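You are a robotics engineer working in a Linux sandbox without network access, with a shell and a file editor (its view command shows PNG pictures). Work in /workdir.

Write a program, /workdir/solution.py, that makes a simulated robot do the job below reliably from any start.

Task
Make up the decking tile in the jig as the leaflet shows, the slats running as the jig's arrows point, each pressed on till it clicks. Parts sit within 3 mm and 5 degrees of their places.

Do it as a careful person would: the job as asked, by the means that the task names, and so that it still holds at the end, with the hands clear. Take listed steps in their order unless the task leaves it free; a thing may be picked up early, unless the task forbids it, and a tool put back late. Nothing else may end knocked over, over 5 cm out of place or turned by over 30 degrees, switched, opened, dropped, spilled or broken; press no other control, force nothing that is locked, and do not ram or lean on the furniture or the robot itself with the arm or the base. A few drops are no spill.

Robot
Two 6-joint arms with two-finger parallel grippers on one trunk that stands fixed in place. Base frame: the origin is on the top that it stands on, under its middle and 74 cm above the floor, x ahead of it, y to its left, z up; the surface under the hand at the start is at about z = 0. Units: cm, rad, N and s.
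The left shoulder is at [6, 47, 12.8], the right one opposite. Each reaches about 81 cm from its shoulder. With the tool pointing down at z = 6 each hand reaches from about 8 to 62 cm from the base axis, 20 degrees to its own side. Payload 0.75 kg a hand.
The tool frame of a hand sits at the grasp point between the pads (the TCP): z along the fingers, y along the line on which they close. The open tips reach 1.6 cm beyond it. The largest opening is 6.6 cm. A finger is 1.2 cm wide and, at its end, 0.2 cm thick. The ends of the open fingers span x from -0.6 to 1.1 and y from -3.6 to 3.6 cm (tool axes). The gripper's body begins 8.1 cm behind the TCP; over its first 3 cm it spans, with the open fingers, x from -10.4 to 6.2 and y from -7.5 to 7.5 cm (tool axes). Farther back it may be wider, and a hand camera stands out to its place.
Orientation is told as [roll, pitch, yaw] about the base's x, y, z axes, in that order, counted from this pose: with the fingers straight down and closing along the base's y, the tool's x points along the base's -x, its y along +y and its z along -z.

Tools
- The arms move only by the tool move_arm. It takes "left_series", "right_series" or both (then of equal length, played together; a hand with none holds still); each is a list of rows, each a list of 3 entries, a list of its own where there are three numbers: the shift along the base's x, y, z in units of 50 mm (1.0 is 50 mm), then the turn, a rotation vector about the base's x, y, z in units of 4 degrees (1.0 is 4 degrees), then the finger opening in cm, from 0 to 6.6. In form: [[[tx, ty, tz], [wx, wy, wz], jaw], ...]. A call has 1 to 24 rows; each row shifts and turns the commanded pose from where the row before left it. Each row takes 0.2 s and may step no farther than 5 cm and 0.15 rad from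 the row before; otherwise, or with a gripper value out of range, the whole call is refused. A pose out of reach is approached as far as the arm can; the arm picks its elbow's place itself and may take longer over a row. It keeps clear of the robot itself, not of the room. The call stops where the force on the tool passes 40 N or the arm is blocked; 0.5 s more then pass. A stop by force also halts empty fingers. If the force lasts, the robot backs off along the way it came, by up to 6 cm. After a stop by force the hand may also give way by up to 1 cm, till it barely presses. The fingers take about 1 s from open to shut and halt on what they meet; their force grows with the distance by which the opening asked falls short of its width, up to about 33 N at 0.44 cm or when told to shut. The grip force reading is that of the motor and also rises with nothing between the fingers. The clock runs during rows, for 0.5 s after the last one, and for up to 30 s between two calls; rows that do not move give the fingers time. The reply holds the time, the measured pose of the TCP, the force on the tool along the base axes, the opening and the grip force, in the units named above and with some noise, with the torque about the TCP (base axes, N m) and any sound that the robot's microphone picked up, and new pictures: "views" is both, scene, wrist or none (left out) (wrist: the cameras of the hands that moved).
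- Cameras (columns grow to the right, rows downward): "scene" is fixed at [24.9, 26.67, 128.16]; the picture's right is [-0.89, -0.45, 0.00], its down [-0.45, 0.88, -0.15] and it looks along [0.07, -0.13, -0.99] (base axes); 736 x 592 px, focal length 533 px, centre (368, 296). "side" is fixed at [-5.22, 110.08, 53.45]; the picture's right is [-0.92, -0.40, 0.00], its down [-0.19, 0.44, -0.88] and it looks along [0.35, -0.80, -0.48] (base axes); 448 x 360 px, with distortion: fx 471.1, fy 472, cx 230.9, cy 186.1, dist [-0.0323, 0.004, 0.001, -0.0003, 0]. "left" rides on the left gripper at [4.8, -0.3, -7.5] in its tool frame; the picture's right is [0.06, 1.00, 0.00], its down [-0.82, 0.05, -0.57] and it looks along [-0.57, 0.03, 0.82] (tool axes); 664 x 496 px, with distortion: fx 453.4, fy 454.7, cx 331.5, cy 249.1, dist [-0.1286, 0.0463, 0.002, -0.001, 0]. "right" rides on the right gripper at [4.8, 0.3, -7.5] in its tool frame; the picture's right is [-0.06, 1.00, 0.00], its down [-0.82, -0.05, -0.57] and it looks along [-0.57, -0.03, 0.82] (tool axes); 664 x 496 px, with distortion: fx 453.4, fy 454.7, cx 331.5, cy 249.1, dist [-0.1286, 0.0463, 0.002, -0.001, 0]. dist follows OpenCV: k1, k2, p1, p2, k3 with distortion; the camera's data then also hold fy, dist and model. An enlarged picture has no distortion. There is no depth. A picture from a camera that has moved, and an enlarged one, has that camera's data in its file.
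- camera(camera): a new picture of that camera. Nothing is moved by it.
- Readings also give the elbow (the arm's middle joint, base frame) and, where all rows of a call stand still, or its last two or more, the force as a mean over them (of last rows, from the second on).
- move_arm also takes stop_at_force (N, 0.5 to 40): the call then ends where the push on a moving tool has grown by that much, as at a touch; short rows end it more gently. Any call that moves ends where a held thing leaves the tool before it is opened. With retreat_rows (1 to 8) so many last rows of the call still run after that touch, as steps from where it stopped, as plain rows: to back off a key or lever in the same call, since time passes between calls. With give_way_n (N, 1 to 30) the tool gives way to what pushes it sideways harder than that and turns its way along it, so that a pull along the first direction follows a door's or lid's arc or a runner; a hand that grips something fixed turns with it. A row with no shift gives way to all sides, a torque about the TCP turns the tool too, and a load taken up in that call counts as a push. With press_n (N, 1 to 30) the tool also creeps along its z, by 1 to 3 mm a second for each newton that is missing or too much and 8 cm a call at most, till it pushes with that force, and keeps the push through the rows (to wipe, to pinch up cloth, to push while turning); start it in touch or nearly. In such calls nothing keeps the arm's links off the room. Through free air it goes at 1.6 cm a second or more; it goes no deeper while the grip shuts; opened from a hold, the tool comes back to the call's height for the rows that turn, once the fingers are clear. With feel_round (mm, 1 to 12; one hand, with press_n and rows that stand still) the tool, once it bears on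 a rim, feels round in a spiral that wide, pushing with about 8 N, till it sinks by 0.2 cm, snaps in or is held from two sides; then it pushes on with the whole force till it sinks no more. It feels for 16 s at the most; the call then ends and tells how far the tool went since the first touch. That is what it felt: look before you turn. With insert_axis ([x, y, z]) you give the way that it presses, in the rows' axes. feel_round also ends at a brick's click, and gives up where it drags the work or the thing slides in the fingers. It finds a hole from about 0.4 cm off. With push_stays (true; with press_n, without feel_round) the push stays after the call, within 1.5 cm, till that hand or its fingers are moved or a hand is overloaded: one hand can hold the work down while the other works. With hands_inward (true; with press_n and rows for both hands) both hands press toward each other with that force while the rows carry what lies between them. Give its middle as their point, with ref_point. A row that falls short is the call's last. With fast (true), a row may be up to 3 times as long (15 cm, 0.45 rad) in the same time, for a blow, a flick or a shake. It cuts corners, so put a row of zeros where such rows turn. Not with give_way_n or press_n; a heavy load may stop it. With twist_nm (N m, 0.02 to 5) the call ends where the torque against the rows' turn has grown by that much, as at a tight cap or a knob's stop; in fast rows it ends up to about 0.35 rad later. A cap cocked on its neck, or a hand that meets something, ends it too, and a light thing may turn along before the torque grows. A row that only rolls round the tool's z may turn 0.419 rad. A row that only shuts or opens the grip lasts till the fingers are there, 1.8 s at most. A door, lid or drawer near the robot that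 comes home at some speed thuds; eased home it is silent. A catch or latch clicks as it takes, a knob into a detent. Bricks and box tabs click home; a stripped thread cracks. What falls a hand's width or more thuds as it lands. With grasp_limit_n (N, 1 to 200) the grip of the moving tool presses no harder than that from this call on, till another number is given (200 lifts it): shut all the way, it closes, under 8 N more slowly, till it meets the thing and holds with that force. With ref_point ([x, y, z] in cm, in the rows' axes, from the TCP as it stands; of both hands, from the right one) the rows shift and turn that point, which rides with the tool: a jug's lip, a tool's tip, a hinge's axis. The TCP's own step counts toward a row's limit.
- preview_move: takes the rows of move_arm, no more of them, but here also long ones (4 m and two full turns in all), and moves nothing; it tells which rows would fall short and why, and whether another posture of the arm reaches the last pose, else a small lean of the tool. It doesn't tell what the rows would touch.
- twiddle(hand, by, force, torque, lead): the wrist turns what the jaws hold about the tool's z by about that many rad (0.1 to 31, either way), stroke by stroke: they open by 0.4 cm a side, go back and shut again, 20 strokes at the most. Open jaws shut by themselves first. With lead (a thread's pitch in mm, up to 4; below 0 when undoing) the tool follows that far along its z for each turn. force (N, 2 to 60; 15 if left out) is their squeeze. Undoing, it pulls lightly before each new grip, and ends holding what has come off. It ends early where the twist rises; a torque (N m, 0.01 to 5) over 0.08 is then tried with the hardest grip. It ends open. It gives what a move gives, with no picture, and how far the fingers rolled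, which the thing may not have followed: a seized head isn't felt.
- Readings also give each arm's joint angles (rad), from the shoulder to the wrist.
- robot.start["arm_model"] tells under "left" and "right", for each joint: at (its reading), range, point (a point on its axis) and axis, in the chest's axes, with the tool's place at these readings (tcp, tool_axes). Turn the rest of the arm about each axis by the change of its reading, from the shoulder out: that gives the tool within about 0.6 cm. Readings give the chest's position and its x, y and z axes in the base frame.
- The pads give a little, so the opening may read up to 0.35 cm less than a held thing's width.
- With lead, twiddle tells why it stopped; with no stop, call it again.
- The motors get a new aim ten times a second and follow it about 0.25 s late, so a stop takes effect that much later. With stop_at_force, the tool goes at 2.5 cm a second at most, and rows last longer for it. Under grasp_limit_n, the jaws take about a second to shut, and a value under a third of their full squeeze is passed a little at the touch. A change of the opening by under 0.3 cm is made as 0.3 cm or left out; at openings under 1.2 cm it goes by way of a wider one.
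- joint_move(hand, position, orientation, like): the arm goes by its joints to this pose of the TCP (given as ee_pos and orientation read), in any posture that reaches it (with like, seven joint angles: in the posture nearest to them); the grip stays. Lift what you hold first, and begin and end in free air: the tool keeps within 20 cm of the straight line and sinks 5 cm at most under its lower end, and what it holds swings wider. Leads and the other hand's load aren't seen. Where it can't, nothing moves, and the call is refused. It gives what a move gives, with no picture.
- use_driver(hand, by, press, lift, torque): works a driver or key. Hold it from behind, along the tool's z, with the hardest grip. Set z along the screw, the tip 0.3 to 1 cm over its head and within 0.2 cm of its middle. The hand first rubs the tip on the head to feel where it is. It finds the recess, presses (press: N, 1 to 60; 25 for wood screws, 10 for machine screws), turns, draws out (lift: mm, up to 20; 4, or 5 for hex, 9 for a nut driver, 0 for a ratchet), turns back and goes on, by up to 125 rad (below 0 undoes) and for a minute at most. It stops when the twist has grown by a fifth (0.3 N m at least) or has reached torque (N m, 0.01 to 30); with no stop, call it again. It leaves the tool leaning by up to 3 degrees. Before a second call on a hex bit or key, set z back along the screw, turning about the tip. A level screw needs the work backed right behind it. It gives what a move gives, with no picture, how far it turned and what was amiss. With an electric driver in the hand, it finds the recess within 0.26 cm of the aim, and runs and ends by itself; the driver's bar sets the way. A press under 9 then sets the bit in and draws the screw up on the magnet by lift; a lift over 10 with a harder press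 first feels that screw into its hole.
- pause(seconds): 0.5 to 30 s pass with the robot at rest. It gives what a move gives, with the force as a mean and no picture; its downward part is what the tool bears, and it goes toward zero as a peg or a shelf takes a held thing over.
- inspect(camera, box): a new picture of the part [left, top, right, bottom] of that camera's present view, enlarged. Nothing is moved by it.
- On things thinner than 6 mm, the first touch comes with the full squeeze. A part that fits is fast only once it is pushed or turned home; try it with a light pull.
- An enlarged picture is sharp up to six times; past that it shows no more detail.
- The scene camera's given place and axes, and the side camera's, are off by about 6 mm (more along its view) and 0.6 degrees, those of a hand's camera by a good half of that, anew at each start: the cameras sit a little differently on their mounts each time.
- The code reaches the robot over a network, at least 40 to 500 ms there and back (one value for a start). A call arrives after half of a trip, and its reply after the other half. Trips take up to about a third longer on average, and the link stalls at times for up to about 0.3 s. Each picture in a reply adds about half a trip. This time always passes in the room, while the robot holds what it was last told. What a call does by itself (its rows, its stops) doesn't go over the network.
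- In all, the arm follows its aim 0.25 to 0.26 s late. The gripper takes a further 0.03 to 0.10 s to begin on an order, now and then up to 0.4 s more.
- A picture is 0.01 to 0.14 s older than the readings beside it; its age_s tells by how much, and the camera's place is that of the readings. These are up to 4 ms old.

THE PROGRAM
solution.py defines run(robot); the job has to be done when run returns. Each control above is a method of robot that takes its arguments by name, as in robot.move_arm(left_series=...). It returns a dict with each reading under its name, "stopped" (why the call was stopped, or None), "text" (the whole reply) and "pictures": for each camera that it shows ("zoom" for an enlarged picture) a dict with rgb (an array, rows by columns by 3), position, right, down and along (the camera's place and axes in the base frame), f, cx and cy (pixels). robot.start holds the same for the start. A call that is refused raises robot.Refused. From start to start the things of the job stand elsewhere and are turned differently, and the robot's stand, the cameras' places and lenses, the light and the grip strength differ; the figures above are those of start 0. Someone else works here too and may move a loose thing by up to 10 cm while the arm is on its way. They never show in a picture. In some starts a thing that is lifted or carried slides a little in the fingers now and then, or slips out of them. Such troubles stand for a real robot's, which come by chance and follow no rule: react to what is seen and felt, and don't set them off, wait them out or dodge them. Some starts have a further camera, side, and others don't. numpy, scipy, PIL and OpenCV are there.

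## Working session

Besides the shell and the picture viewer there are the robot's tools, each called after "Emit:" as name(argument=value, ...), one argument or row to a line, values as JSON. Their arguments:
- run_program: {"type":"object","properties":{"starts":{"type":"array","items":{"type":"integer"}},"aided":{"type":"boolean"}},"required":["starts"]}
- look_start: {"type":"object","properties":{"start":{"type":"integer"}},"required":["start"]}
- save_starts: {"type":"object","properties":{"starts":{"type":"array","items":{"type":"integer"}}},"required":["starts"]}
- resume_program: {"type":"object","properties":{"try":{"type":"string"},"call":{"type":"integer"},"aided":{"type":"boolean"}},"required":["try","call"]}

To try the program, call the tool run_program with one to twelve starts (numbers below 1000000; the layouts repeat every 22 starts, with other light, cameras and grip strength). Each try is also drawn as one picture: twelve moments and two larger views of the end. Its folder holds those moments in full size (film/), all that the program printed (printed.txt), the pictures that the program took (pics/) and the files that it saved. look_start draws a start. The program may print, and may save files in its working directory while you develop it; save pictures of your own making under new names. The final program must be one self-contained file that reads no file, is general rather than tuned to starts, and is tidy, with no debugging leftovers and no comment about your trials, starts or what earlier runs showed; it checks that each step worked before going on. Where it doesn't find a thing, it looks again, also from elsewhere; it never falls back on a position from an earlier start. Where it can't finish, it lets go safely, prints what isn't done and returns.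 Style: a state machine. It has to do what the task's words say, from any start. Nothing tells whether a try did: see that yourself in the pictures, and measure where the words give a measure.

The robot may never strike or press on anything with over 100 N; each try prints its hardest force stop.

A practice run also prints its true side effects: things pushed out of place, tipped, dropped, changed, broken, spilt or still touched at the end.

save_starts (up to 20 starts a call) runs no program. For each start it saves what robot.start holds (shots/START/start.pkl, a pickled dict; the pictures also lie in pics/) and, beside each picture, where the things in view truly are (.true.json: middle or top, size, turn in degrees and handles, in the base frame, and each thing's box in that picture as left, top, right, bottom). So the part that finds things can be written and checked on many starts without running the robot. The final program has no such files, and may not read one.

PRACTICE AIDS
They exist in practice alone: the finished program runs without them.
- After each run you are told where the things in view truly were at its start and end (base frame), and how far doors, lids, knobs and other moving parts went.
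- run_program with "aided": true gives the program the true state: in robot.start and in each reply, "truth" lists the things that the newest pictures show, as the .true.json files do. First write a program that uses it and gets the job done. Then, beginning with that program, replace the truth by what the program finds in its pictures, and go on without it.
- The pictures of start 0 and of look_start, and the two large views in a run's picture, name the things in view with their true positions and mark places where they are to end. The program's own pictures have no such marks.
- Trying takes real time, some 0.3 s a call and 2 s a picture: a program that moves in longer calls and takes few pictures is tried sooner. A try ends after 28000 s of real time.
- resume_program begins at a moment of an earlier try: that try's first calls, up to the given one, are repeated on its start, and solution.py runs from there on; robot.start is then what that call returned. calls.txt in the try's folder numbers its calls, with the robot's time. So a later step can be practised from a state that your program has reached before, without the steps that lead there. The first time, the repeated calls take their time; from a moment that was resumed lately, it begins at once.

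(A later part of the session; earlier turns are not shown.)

```bash
cd /workdir && wc -l src/*.py && cat src/70_world.py
```

```text
  153 src/10_geometry.py
  292 src/20_shapes.py
  326 src/30_vision.py
  245 src/50_arm.py
  301 src/60_planner.py
  251 src/70_world.py
  460 src/80_job.py
 2028 total

# ---------------------------------------------------------------- what is known of the table

TABLE = (-8, 88, -78, 78)
FIXED = np.zeros((6, 6))
FLAT = spread(0.5, 0.02, 0.002, 0.05)  # doubt about a part that lies on the table
PERCHED = spread(0.7, 0.8, 0.12, 0.1)  # and about one that lies on something else


class Part(Body):
    """Its status is 'lost', 'loose', 'held', 'seated' (in the jig) or 'clicked' (one with its mat)."""

    def __init__(self, belief, kind):
        super().__init__(belief, kind.shape, np.eye(4), FIXED)
        self.kind, self.status, self.perched = kind, 'lost', False
        self.surcharge = np.zeros((2, len(kind.grips)))  # for each arm and grip, from failures
        self.place = None
        self.tone = None  # of its upper face in the scene picture
        self.pressed = False  # in vain, as it lies now
        self.strayed = False  # it was lost once, and may lie any way up

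    def become(self, kind):
        if kind is not self.kind:
            self.kind, self.shape, self.surcharge = kind, kind.shape, np.zeros((2, len(kind.grips)))

    def lies(self, pose, perched):
        self.status, self.perched = 'loose', perched
        self.put(pose, FIXED)

    def lose(self):
        self.status, self.strayed = 'lost', True
        self.put(self.pose, FIXED)
        self.become(self.kind.upright)

    def coincides(self, pose, distance):
        turn = wrap(heading(pose) - heading(self.pose), 2 * np.pi / self.kind.shape.symmetry)
        return apart(pose, self.pose) < distance and abs(turn) < 0.2


class Place:
    """Where a part belongs, on the jig or on a mat."""

    def __init__(self, kind, base, offset):
        self.kind, self.base, self.offset = kind, base, offset
        self.surcharge = np.zeros(2)  # for each arm, from failures

    @property
    def pose(self):
        return self.base.pose @ self.offset


class World:
    def __init__(self, robot):
        self.robot, self.belief = robot, Belief()
        self.arms = [Arm(robot, side, self.belief) for side in ('left', 'right')]
        self.camera = FixedCamera(self.belief, None, View(robot.start['pictures']['scene']).given_pose, FIXED)
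        self.jig = Body(self.belief, jig_shape(), np.eye(4), FIXED)
        self.leaflet = Body(self.belief, leaflet_shape(), np.eye(4), FIXED)
        self.fixtures = []  # the jig and the leaflet, once they are found
        self.parts = [Part(self.belief, kind) for kind in KINDS for _ in range(kind.count)]
        self.places = []  # those still to be filled
        self.tidy = None  # the scene as it looked after the latest place was filled

    def having(self, *status):
        return [part for part in self.parts if part.status in status]

    def standing(self):
        return self.fixtures + self.having('loose', 'seated')

    def terrain(self, margin=1.5, without=()):
        low = [body for body in self.standing() if body is not self.leaflet and body not in without]
        tall = [body for body in self.fixtures if body is self.leaflet]
        return Terrain([arm.chain.shoulder for arm in self.arms], low, tall, margin)

    def scene(self):
        return View(self.robot.camera(camera='scene')['pictures']['scene'])

    def fit(self, view, eye, bodies, least=0.6, seek=True):
        """Fit the bodies to the view. Returns how well they were found, or 0 with nothing changed."""
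        saved = self.belief.save()
        others = [body for body in self.standing() + self.having('held')
                  if body not in bodies and (apart(body.pose, bodies[0].pose) < 30 or body is self.leaflet)]
        share = fit(view, eye, bodies, others, seek)
        if share >= least:
            return share
        self.belief.restore(saved)
        return 0.0

    def refit(self, view, eye, body, pose, doubt, least=0.6, seek=True):
        """Fit one body afresh from this guess, and hold it fixed there."""
        body.put(pose, doubt)
        share = self.fit(view, eye, [body], least, seek)
        body.put(body.pose, FIXED)
        return share

    def find_fixture(self, view, eye, body, height, area, yaws=None):
        """Find the jig or the leaflet."""
        before = body.pose
        for _, pose in view.outlines(eye.camera(), body.shape, area, height, 0.6, yaws)[:3]:
            if self.refit(view, eye, body, pose, FLAT, 0.5):
                self.fixtures += [] if body in self.fixtures else [body]
                return True
        body.put(before, FIXED)
        return False

    def find_leaflet(self, view):
        leaflet = self.leaflet
        if leaflet not in self.fixtures or not self.refit(view, self.camera, leaflet, leaflet.pose, FLAT, 0.5):
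            self.find_fixture(view, self.camera, leaflet, 0, (30, 85, -45, 45), np.radians(np.arange(-40, 41, 2.5)))

    def read_arrows(self, view, eye):
        """For each quarter of the jig the heading of its arrow, or None if one of them isn't clear."""
        brightness, arrows = np.log(view.rgb.mean(2) + 6), {}
        along, across = np.r_[-2.4:-0.8:0.2, 1:2.5:0.2], np.arange(-0.3, 0.31, 0.1)
        for i, j in CORNERS:
            lines = []
            for yaw in (0, np.pi / 2):
                camera = inverse(self.jig.pose @ level(i * ARROW_CENTRE, j * ARROW_CENTRE, 0, yaw)) @ eye.camera()
                lines.append(view.ground(brightness, camera, along, across, 0).min(1).mean())
            if not abs(lines[0] - lines[1]) > 0.15:
                return None
            arrows[i, j] = np.argmin(lines) * np.pi / 2
        return arrows

    def lay_out(self, arrows):
        self.jig.shape = jig_shape(arrows)
        self.places = [Place(JOINER, self.jig, level(0, 0, -POCKET_DEPTH))]
        self.places += [Place(MAT, self.jig, level(i * MAT_CENTRE, j * MAT_CENTRE, 0, yaw))
                        for (i, j), yaw in arrows.items()]

    def place_under(self, part):
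        """The open place that the part lies in, if any."""
        kind = part.kind
        for place, turn in itertools.product(self.places, kind.turns):
            miss = apply(inverse(place.pose @ turn) @ part.pose, kind.underside) - kind.underside
            if place.kind is kind and (np.abs(miss) < kind.leeway).all():
                return place
        return None

    def forget_play(self):
        """What sits in the jig has some play there, which is measured anew each time."""
        for part in self.having('seated'):
            part.put(part.place.pose, spread(0.06, 0.005, 0.001, 0.006))

    def fill(self, place, part):
        self.places.remove(place)
        part.place, self.tidy = place, None
        if place.base is self.jig:
            part.status = 'seated'
            part.put(place.pose, FIXED)
        else:
            part.status = 'clicked'
            part.put(place.pose, FIXED)
            place.base.shape = place.base.shape.joined(part.shape, place.offset)
        if part.kind is MAT:
            self.places += [Place(DARK if row else PALE, part, level(0, row * SLAT_PITCH, SLAT_SEAT))
                            for row in (-1, 0, 1)]

    def confirm(self, view):
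        """Check in the scene picture that the parts on the table are still where they were."""
        for part in self.having('loose'):
            if not (part.perched or self.refit(view, self.camera, part, part.pose, FLAT / 4, 0.65, False)
                    or self.veiled(self.camera, apply(part.pose, part.shape.probes[:, 0])) > 0.1):
                part.lose()

    def veiled(self, eye, points):
        """The share of the points that the arms may hide from this eye."""
        to_camera = inverse(eye.camera())
        arms = np.concatenate([arm.solids() for arm in self.arms if arm is not eye])
        return np.mean(hidden(apply(to_camera, points), move_solids(to_camera, arms)))

    def try_as(self, view, eye, part, guess, doubt):
        """Fit a lost part from a level guess: (how well it was found, pose)."""
        return max(((self.refit(view, eye, part, guess @ level(0, 0, 0, turn), doubt, 0.4), part.pose)
                    for turn in ((0, np.pi / 2) if part.kind is MAT else (0,))), key=lambda trial: trial[0])

    def discover(self, view, eye, area, cell=0.4):
        """Look in this view for lost parts that lie clear on the table."""
        camera, terrain = eye.camera(), self.terrain()
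        if self.leaflet in self.fixtures:
            view.masks = np.concatenate([view.masks, move_solids(inverse(camera), self.leaflet.solids())])
        candidates = [(score, kind, pose) for kind in {part.kind for part in self.having('lost')}
                      for score, pose in view.outlines(camera, kind.shape, area, 0, cell)[:30] if score > 0.45]
        for _, kind, guess in sorted(candidates, key=lambda candidate: -candidate[0]):
            lost = [part for part in self.having('lost') if part.kind is kind]
            face = apply(guess, kind.shape.probes[:, 0])
            if not lost or np.mean(terrain.height(terrain.exact, face) > 0.5) > 0.1 or self.veiled(eye, face) > 0.7:
                continue
            part = min(lost, key=lambda part: apart(part.pose, guess))
            share, pose = self.try_as(view, eye, part, guess, FLAT)
            if share > 0.65:
                part.lies(pose, False)
                part.tone = view.tone_at(apply(inverse(camera), face)) if part.tone is None else part.tone
                terrain = self.terrain()

    def discover_fallen(self, view, part):
        """Look for a lost part on and against other things, by what is new in the scene picture."""
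        camera, terrain, masks = self.camera.camera(), self.terrain(), view.masks
        known = np.concatenate([body.solids() for body in self.arms + self.having('loose')])
        view.masks = np.concatenate([masks, move_solids(inverse(camera), known)])
        finds = [(score * len(kind.shape.face()), kind, pose) for kind in (part.kind, part.kind.on_side) if kind
                 for score, pose in view.arrivals(self.tidy, part.tone, camera, kind.shape, TABLE, 2)[:1]]
        view.masks = masks
        if finds:
            _, kind, guess = max(finds, key=lambda find: find[0])
            beneath = terrain.height(terrain.exact, apply(guess, kind.shape.face()))
            guess = along_sight(camera, guess, np.percentile(beneath, 75))
            part.become(kind)
            share, pose = self.try_as(view, self.camera, part, guess, PERCHED)
            part.lies(levelled(pose, max(pose[2, 3], 0)) if share > 0.6 else guess, True)

    def examine(self, view, eye, part):
        """Fit a loose part in a close view. One that has fallen may lean, or lie on its side or its back."""
        start = levelled(part.pose, part.pose[2, 3])
        part.put(part.pose, PERCHED if part.perched else FLAT)
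        if not self.fit(view, eye, [part], 0.9 if part.perched or part.strayed else 0.6):
            merit, kind, pose = max(self.poises(view, eye, part, start), key=lambda trial: trial[0])
            if merit < 0.55:
                return False
            part.become(kind)
            part.perched = lean(pose) > 0.07 or pose[2, 3] > 0.5
            part.put(*((pose, PERCHED / 9) if part.perched else (levelled(pose, 0), FLAT)))
            if not self.fit(view, eye, [part], 0.55):
                return False
        if part.strayed and part.kind.on_back and view.shows_hole(inverse(part.pose) @ eye.camera()):
            part.become(part.kind.on_back)
        return True

    def poises(self, view, eye, part, start):
        """Try the ways in which a part may lie near this level pose: (merit, kind, pose) of each."""
        side = part.kind.upright.on_side
        flat = part.kind.upright if part.kind is side else part.kind
        guesses = [(flat, roll, pitch) for roll in (0, -0.3, 0.3, -0.65, 0.65) for pitch in (0, -0.22, 0.22)]
        guesses += [(side, roll, 0) for roll in (0, -0.3, 0.3) if side]
        saved = self.belief.save()
        for kind, roll, pitch in guesses:
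            pose = start @ frame(rot_y(pitch) @ rot_x(roll))
            part.shape = kind.shape
            part.put(raised(pose, max(-apply(pose, kind.underside)[:, 2].min(), 0)), PERCHED)
            share, pose = self.fit(view, eye, [part]), part.pose
            part.shape = part.kind.shape
            self.belief.restore(saved)
            sunk = max(-0.3 - apply(pose, kind.underside)[:, 2].min(), 0)
            faint = 1 - view.contrast(kind.shape, inverse(eye.camera()) @ pose) if side else 0
            yield share - sunk - 0.1 * lean(pose) - 0.25 * faint, kind, pose


def along_sight(camera, pose, height):
    """The pose, slid along the camera's line of sight to this height."""
    sight = camera[:3, 3] - pose[:3, 3]
    return shifted(pose, sight * (height - pose[2, 3]) / sight[2])
```

```bash
cd /workdir && cat src/80_job.py
```

```text
# ---------------------------------------------------------------- the job

State = enum.Enum('State', 'FIND_JIG CALIBRATE SURVEY SEARCH PLAN PUSH APPROACH GRIP CARRY SET_DOWN PUT_BACK '
                           'SEAT CHECK PRESS FIRM_UP FINISH DONE')
PICTURE = dict(rest=2, views='wrist')  # ends a move with a picture taken at rest


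def backed_off(tool, height):
    """The tool drawn back along its fingers till they are that much higher, unless they lie flat."""
    return tool @ frame(origin=(0, 0, height / min(tool[2, 2], -0.7)))


class Job:
    """A state machine: each state is a method that does one step, checks it and returns the next state."""

    MOST_MOVES = 80

    def __init__(self, robot):
        self.robot, self.world = robot, World(robot)
        self.moves = self.searches = self.stuck = self.refusals = 0
        self.trouble = ''
        self.arm = self.part = self.place = self.places = self.planner = None
        self.turn = self.number = self.spot = None

    def step(self, state):
        try:
            return getattr(self, state.name.lower())()
        except self.robot.Refused as refusal:
            self.refusals += 1
            self.trouble = f'the robot refused a call ({refusal})'
            for arm in self.world.arms:
                arm.restart()
            if self.refusals > 6:
                return self.report()
            if self.world.having('held'):
                return State.PUT_BACK
            return State.SURVEY if self.refusals < 4 and self.moves else State.FINISH

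    # ---- what the states share

    def move(self, arm, target, margin=1.5, **options):
        """Take the tool to the target over what is in the way."""
        hull = [BODY_HULL, finger_hull(max(arm.jaw, arm.opening))]
        hull += [apply(part.state, part.kind.underside) for part in self.world.having('held') if part.holder is arm]
        stations = self.world.terrain(margin).route(arm, target, np.vstack(hull))
        return stations is not None and arm.travel(stations, **options)

    def park(self):
        """Take both hands to the sides, out of the scene camera's view."""
        for arm in self.world.arms:
            waist = np.sign(arm.chain.shoulder[1]) * np.radians(60)
            home = hand_pose((*(arm.chain.shoulder + 21 * rot_z(waist)[:, 0])[:2], 22), waist)
            for _ in range(3):
                if apart(arm.tool(), home) < 5 or self.move(arm, home):
                    break
                arm.line(backed_off(arm.tool(), 5))

    def use(self, arm):
        if arm is not self.arm:
            self.park()
        self.arm = arm

    def make_planner(self, terrain):
        return Planner(terrain, self.world.arms, self.part.kind, self.places)

    def give_up(self, trouble):
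        self.trouble = trouble
        return State.FINISH

    def blame_grip(self):
        self.part.surcharge[self.world.arms.index(self.arm), self.number] += 0.8
        self.part.surcharge += 0.25

    def blame_place(self):
        self.place.surcharge[self.world.arms.index(self.arm)] += 0.4

    def lost(self):
        """The part isn't where it should be: look for it."""
        self.part.lose()
        self.searches = 0
        return State.SURVEY

    def holding(self):
        return abs(self.arm.opening - self.part.kind.width + 0.1) < 0.5

    def dropped(self):
        self.part.lose()
        self.arm.line(raised(self.arm.tool(), 2))
        return self.lost()

    def look_at_held(self, view):
        """Check how the part sits in the fingers. A small difference is left to the earlier measure."""
        world, part = self.world, self.part
        saved, before = world.belief.save(), part.state
        pivot = np.r_[0, 0, 0, part.state[1, :3]]  # a part that slides sinks, and turns about the line of the grip
        world.belief.loosen(part.index, spread(0.06, 0.55, 0.015, 0.012) + 0.04 ** 2 * np.outer(pivot, pivot))
        seen = world.fit(view, self.arm, [part], 0.5)
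        slide = np.abs(difference(before, part.state))
        if not seen or (slide[:3].max() < 0.2 and slide[3:].max() < 0.03):
            world.belief.restore(saved)
            world.belief.loosen(part.index, spread(0.02, 0.02, 0.004, 0.003))
            world.fit(view, self.arm, [part], 0.5, seek=False)
        return seen

    def look_at_work(self, view):
        world = self.world
        return world.fit(view, self.arm, [world.jig] + world.having('seated'), 0.4)

    def line_up(self, height, slack):
        """Bring the held part exactly over its place. Returns whether it is still held."""
        if self.holding():
            view = self.arm.view()
            self.look_at_held(view)
            self.look_at_work(view)
            self.arm.settle(raised(self.goal(), height), self.part.state,
                            slack * np.array((0.08, 0.08, 0.15, 0.02, 0.015, 0.012)), 4)
        return self.holding()

    def lower(self, height, **options):
        self.arm.line(raised(self.goal(), height) @ inverse(self.part.state), step=0.7, touching=True, **options)

    def ease_in(self):
        """Put the held mat down on the jig's floor; if it catches on something, feel for the way in."""
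        def down():
            return self.part.pose[2, 3] - self.goal()[2, 3] < 0.5

        self.lower(0.9)
        self.arm.push_down(4, 5)
        if not down():
            self.arm.push_down(8, 3, feel_round=4)
        self.arm.follow([self.arm.q], touching=True)
        return down()

    def goal(self):
        return self.spot if self.place is None else self.place.pose @ self.turn

    def let_go(self, **options):
        """Open the fingers and draw them back; the part is taken to lie where it was held."""
        pose = self.part.pose
        self.arm.grip(self.part.kind.opening)
        self.part.lies(pose, False)
        self.arm.line(backed_off(self.arm.tool(), 3.2), **options)

    def gripping_pose(self):
        """Where the tool takes hold of the part. One that lies on other things is gripped as deep as they allow."""
        part, kind = self.part, self.part.kind
        if not part.perched:
            return part.pose @ self.turn @ kind.grips[self.number]
        tool = levelled(part.pose @ level(0, 0, 1), part.pose[2, 3]) @ self.turn @ kind.grips[self.number]
        terrain = self.world.terrain(without=[part])
        room = min(terrain.gap(terrain.tight, tool, finger_hull(opening, (0, 0.5, 1, 2)))
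                   for opening in (kind.opening, kind.width + 0.4))
        return raised(tool, max(min(kind.tip_height, 0.15) - room, 0.1 - kind.tip_height))

    def squared(self):
        """The pose of the part once the closing fingers have set it square between them."""
        tool, grip = self.arm.tool(), self.turn @ self.part.kind.grips[self.number]
        held = inverse(tool) @ self.part.pose
        middle = apply(held, apply(grip, TIP))
        turn = rotation(np.cross(held[:3, :3] @ grip[:3, 1], (0, 1, 0)))
        return tool @ frame(turn, middle * (1, 0, 1)) @ shifted(held, -middle)

    def press_on(self, place, forces):
        """Press on the middle of the slat in this place with the fingertips. Returns whether it has clicked."""
        top, terrain = apply(place.pose, (0, 0, SLAT[2] + 0.9)), self.world.terrain()
        angles = list(itertools.product(np.arange(16) * np.pi / 8, np.radians((20, 10, 0, -10, -20, -30, -40))))
        tools = np.array([hand_over(top, yaw, pitch) for yaw, pitch in angles])
        cost = np.array([terrain.strain(arm, tools, 4) + 2 * np.square(angles)[:, 1] + 3 * (arm is not self.arm)
                         + 0.05 * np.abs(arm.chain.joints(tools) - arm.q).sum(1) for arm in self.world.arms])
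        side, way = np.unravel_index(cost.argmin(), cost.shape)
        arm, tool = self.world.arms[side], tools[way]
        if not self.arm.clicked:
            self.use(arm)
            arm.jaw, arm.clicked = 1.5, False
        for force in forces:
            if self.arm.clicked or not self.move(arm, raised(tool, 1)):
                break
            arm.line(raised(tool, -0.5), touching=True)
            arm.push_down(force, 10)
            arm.line(raised(tool, 3), step=1.3)
        clicked, self.arm.clicked = self.arm.clicked, False
        return clicked

    def accept(self, place):
        """The part lies in this place: a slat is still to be pressed on."""
        self.place = place
        if place.base is not self.world.jig:
            return State.PRESS
        self.world.fill(place, self.part)
        return State.SURVEY

    # ---- the states

    def find_jig(self):
        world = self.world
        for _ in range(3):
            self.park()
            view = world.scene()
            world.find_leaflet(view)
            if world.find_fixture(view, world.camera, world.jig, JIG_FLOOR, TABLE, np.radians(np.arange(-45, 45, 5))):
                arrows = world.read_arrows(view, world.camera)
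                if arrows:
                    world.lay_out(arrows)
                    return State.CALIBRATE
        return self.give_up('the jig and its arrows were not found')

    def calibrate(self):
        """Look at the jig from several sides, to learn where the hands and the cameras truly are."""
        world = self.world
        world.jig.put(world.jig.pose, spread(1.4, 0.04, 0.002, 0.015))
        fingers = Body(world.belief, None, np.eye(4), FIXED)
        for arm in world.arms:
            tools = world.terrain(3.5).viewpoints(arm, world.jig.pose[:3, 3], (22, 30))
            taken, good, fingers_seen = [], 0, False
            while tools and good < 5 and len(taken) < 9:
                joints = arm.chain.joints(np.array(tools)) * (2, 2, 2, 1, 1, 0.5)
                novelty = [min((np.linalg.norm(q - other) for other in taken), default=0) for q in joints]
                taken.append(joints[np.argmax(novelty)])
                if not self.move(arm, tools.pop(np.argmax(novelty)), 3.5, **PICTURE):
                    continue
                view = arm.view()
                if not fingers_seen:
                    masks, view.masks = view.masks, view.masks[:0]
                    fingers.shape, fingers.holder = finger_shape(arm.opening), arm
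                    fingers_seen = world.fit(view, arm, [fingers], 0.6)
                    view.masks = masks
                good += world.fit(view, arm, [world.jig], 0.6) > 0
            self.park()
            if good < 2:
                return self.give_up(f'the {arm.side} hand camera does not make out the jig')
        world.jig.put(world.jig.pose, FIXED)
        world.camera.put(world.camera.pose, spread(0.6, 1.0, 0.011, 0.011))
        world.fit(world.scene(), world.camera, [world.jig], 0.5)
        world.camera.put(world.camera.pose, FIXED)
        return State.SURVEY

    def survey(self):
        world = self.world
        if not world.places:
            return State.FIRM_UP
        self.park()
        view = world.scene()
        world.tidy = world.tidy or view
        world.find_leaflet(view)
        world.confirm(view)
        if world.having('lost'):
            world.discover(view, world.camera, TABLE)
        for part in world.having('lost'):
            if part.tone is not None:
                world.discover_fallen(view, part)
        in_the_way = any(part.perched for part in world.having('loose'))
        return State.SEARCH if world.having('lost') and not self.searches and not in_the_way else State.PLAN

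    def search(self):
        """Look for lost parts with the hands' cameras, first where they were last."""
        world = self.world
        self.searches += 1
        points = [np.array([x, y, 0.0]) for x in (8, 35, 60) for y in (-56, -28, 0, 28, 56)]
        points.sort(key=lambda point: np.linalg.norm(point - world.having('lost')[0].pose[:3, 3]))
        for point in [world.having('lost')[0].pose[:3, 3]] + points:
            arm = min(world.arms, key=lambda arm: np.linalg.norm(arm.chain.shoulder - point))
            self.use(arm)
            arm.jaw = FULL_OPEN
            tools = world.terrain().viewpoints(arm, point, (34, 40))
            if tools and self.move(arm, tools[0], **PICTURE):
                x, y, _ = point
                world.discover(arm.view(), arm, (x - 20, x + 20, y - 20, y + 20), 0.25)
            if not world.having('lost'):
                break
        self.park()
        return State.PLAN

    def plan(self):
        """Choose the part, the arm and the grip for the next step of the leaflet."""
        world = self.world
        self.moves += 1
        if self.moves > self.MOST_MOVES:
            return self.give_up('too many attempts failed')
        kind = min((place.kind for place in world.places), key=KINDS.index)
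        self.places = [place for place in world.places if place.kind is kind]
        parts = [part for part in world.having('loose') if part.kind.upright is kind]
        if not parts:
            return State.SEARCH if self.searches < 2 else self.give_up(f'a {kind.name} was not found')
        parts = [part for part in parts if part.perched or part.kind is not kind][:1] or parts
        self.part = parts[0]
        self.planner = self.make_planner(world.terrain())
        picks = [self.planner.pick(part.pose, part.surcharge, not part.perched) for part in parts]
        choice = np.argmin([pick[0] - 3 * part.strayed for part, pick in zip(parts, picks)])  # a stray may stick up
        self.part, (cost, arm, self.turn, self.number) = parts[choice], picks[choice]
        if not np.isfinite(cost) or self.part.surcharge.min() > 0.9:
            return State.PUSH
        self.use(arm)
        return State.APPROACH

    def push(self):
        """Push a part that can't be gripped toward where it can."""
        world, part = self.world, self.part
        part.surcharge *= 0
        pusher = Pusher(self.make_planner(world.terrain(without=[part])), world.terrain(), part.pose)
        stroke = pusher.stroke(np.random.default_rng(self.moves))
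        self.stuck = 0 if stroke else self.stuck + 1
        if self.stuck:
            return State.SURVEY if self.stuck < 6 else self.give_up(f'a {part.kind.name} is out of reach')
        arm, start, end = stroke
        self.use(arm)
        arm.jaw = 0.0
        if self.move(arm, raised(start, Planner.LIFT)):
            arm.line(raised(start, 0.3), touching=True)
            arm.settle(start, np.eye(4), (0.25, 0.25, 0.2, 0.04, 0.04, 0.04), 2)
            arm.line(raised(end, -0.25), step=0.6, touching=True, rest=1)
            back = (start - end)[:3, 3]
            arm.line(raised(shifted(arm.tool(), 0.7 * back / np.linalg.norm(back)), Planner.LIFT))
        return self.lost()

    def approach(self):
        """Bring the open hand over the part and look at it."""
        arm, part, world = self.arm, self.part, self.world
        planned, tool = part.kind, self.gripping_pose()
        arm.jaw = part.kind.opening
        height = 2.8
        if part.perched or part.strayed:  # it may stick up; after a failure, look from another height too
            height = 8 if part.surcharge.any() and self.moves % 2 else 5
        if not self.move(arm, backed_off(tool, height / -tool[2, 2]), **PICTURE):
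            self.blame_grip()
            return State.SURVEY
        view = arm.view()
        if part.perched:
            self.look_at_work(view)
        seen = world.examine(view, arm, part)
        if part.kind is not planned:
            return State.PLAN
        if not seen or any(other.coincides(part.pose, 1.5) and abs(other.pose[2, 3] - part.pose[2, 3]) < 0.9
                           for other in world.having('seated', 'clicked') if other.kind is part.kind):
            self.blame_grip()
            return self.lost()
        place = world.place_under(part)
        return self.accept(place) if place and not part.pressed else State.GRIP

    def grip(self):
        arm, part, kind = self.arm, self.part, self.part.kind
        tool = self.gripping_pose()
        arm.line(backed_off(tool, 2.2))
        down = arm.line(backed_off(tool, 0.15), step=0.7, touching=True)
        if down and arm.tool()[2, 3] - tool[2, 3] < 0.75:
            arm.settle(tool, np.eye(4), (0.3, 0.15, 0.07, 0.025, 0.025, 0.03), 3)
            arm.grip(0, grasp_limit_n=kind.squeeze, views='wrist')
        part.pressed = False
        if not down or arm.jaw or not self.holding():
            self.blame_grip()
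            arm.grip(kind.opening)
            arm.line(backed_off(arm.tool(), 3))
            return State.PLAN if part.perched else self.lost()
        part.put(self.squared(), PERCHED / 4 if part.perched else FIXED)
        self.world.belief.loosen(part.index, spread(0.1, 0.02, 0.005, 0.03))
        self.world.fit(arm.view(), arm, [part], 0.5)
        part.status = 'held'
        part.put(inverse(arm.tool()) @ part.pose, spread(0.06, 0.04, 0.015, 0.008), arm)
        arm.line(raised(arm.tool(), Planner.LIFT), step=1.4)
        return State.CARRY

    def carry(self):
        """Take the part over its place, or over a free spot from which it can be passed on."""
        arm, part = self.arm, self.part
        grip = inverse(part.state)
        for number, pose in self.planner.deliver(arm, grip, part.pose, part.kind.awkward[self.number]):
            arrived = self.holding() and self.move(arm, raised(pose, part.kind.hover) @ grip, **PICTURE)
            if not self.holding():
                return self.dropped()
            if arrived and (number is None or part.kind is not part.kind.upright):
                self.place, self.spot = None, pose
                return State.SET_DOWN
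            if arrived:
                self.place, self.turn = self.places[number], inverse(self.planner.goals[number]) @ pose
                return State.SEAT
        self.blame_grip()
        return State.PUT_BACK

    def set_down(self):
        arm, part = self.arm, self.part
        self.look_at_held(arm.view())
        self.lower(0.1, rest=1)
        if not self.holding():
            return self.dropped()
        self.let_go()
        if lean(self.spot) > 0.1:  # it has tipped over
            return self.lost()
        part.lies(levelled(part.pose, 0), False)
        return State.SURVEY

    def put_back(self):
        """Put the held part down on whatever is under it."""
        arm, part, terrain = self.arm, self.part, self.world.terrain()
        arm.line(raised(arm.tool(), 0.1 - terrain.gap(terrain.tight, part.pose, part.kind.underside)), touching=True)
        self.let_go()
        return self.lost()

    def seat(self):
        """Line the part up over its place by the hand's camera, lower it and let go."""
        kind = self.part.kind
        self.world.forget_play()
        self.arm.clicked = False
        if not self.line_up(kind.hover, 2.5):
            return self.dropped()
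        for _ in range(3):
            self.lower(kind.ready, **PICTURE)
            if not self.line_up(kind.ready, 1):
                return self.dropped()
            if kind is not MAT or self.ease_in():
                break
        self.let_go(**PICTURE)
        return State.CHECK

    def check(self):
        """See whether the part lies in its place; if not, it is taken up again."""
        arm, part, world = self.arm, self.part, self.world
        view = arm.view()
        self.look_at_work(view)
        seen = world.refit(view, arm, part, raised(self.goal(), 0.15), spread(0.25, 0.35, 0.05, 0.035), 0.5)
        if seen and world.place_under(part) is self.place:
            return self.accept(self.place)
        self.blame_place()
        part.perched = True
        return State.PLAN

    def press(self):
        """Press the slat on till it clicks; if it doesn't, it is taken up again."""
        if not self.press_on(self.place, (26, 30, 30)):
            self.blame_place()
            self.part.perched = self.part.pressed = True
            return State.PLAN
        self.world.fill(self.place, self.part)
        return State.SURVEY

    def firm_up(self):
        """Press once more on the slats near which something was heard to come loose."""
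        pops = [pop for arm in self.world.arms for pop in arm.pops]
        for part in self.world.having('clicked'):
            if any(apart(part.pose, pop) < 10 for pop in pops):
                self.press_on(part.place, (28,))
        return State.FINISH

    def finish(self):
        self.park()
        return self.report()

    def report(self):
        missing = collections.Counter(part.kind.name for part in self.world.having('lost', 'loose', 'held'))
        if missing:
            print(f'Not done, since {self.trouble}. Still to be fitted:',
                  ', '.join(f'{count} x {name}' for name, count in missing.items()))
        else:
            print('The tile is made up, and every slat has clicked.')
        return State.DONE


def run(robot):
    job, state = Job(robot), State.FIND_JIG
    while state is not State.DONE:
        state = job.step(state)
```

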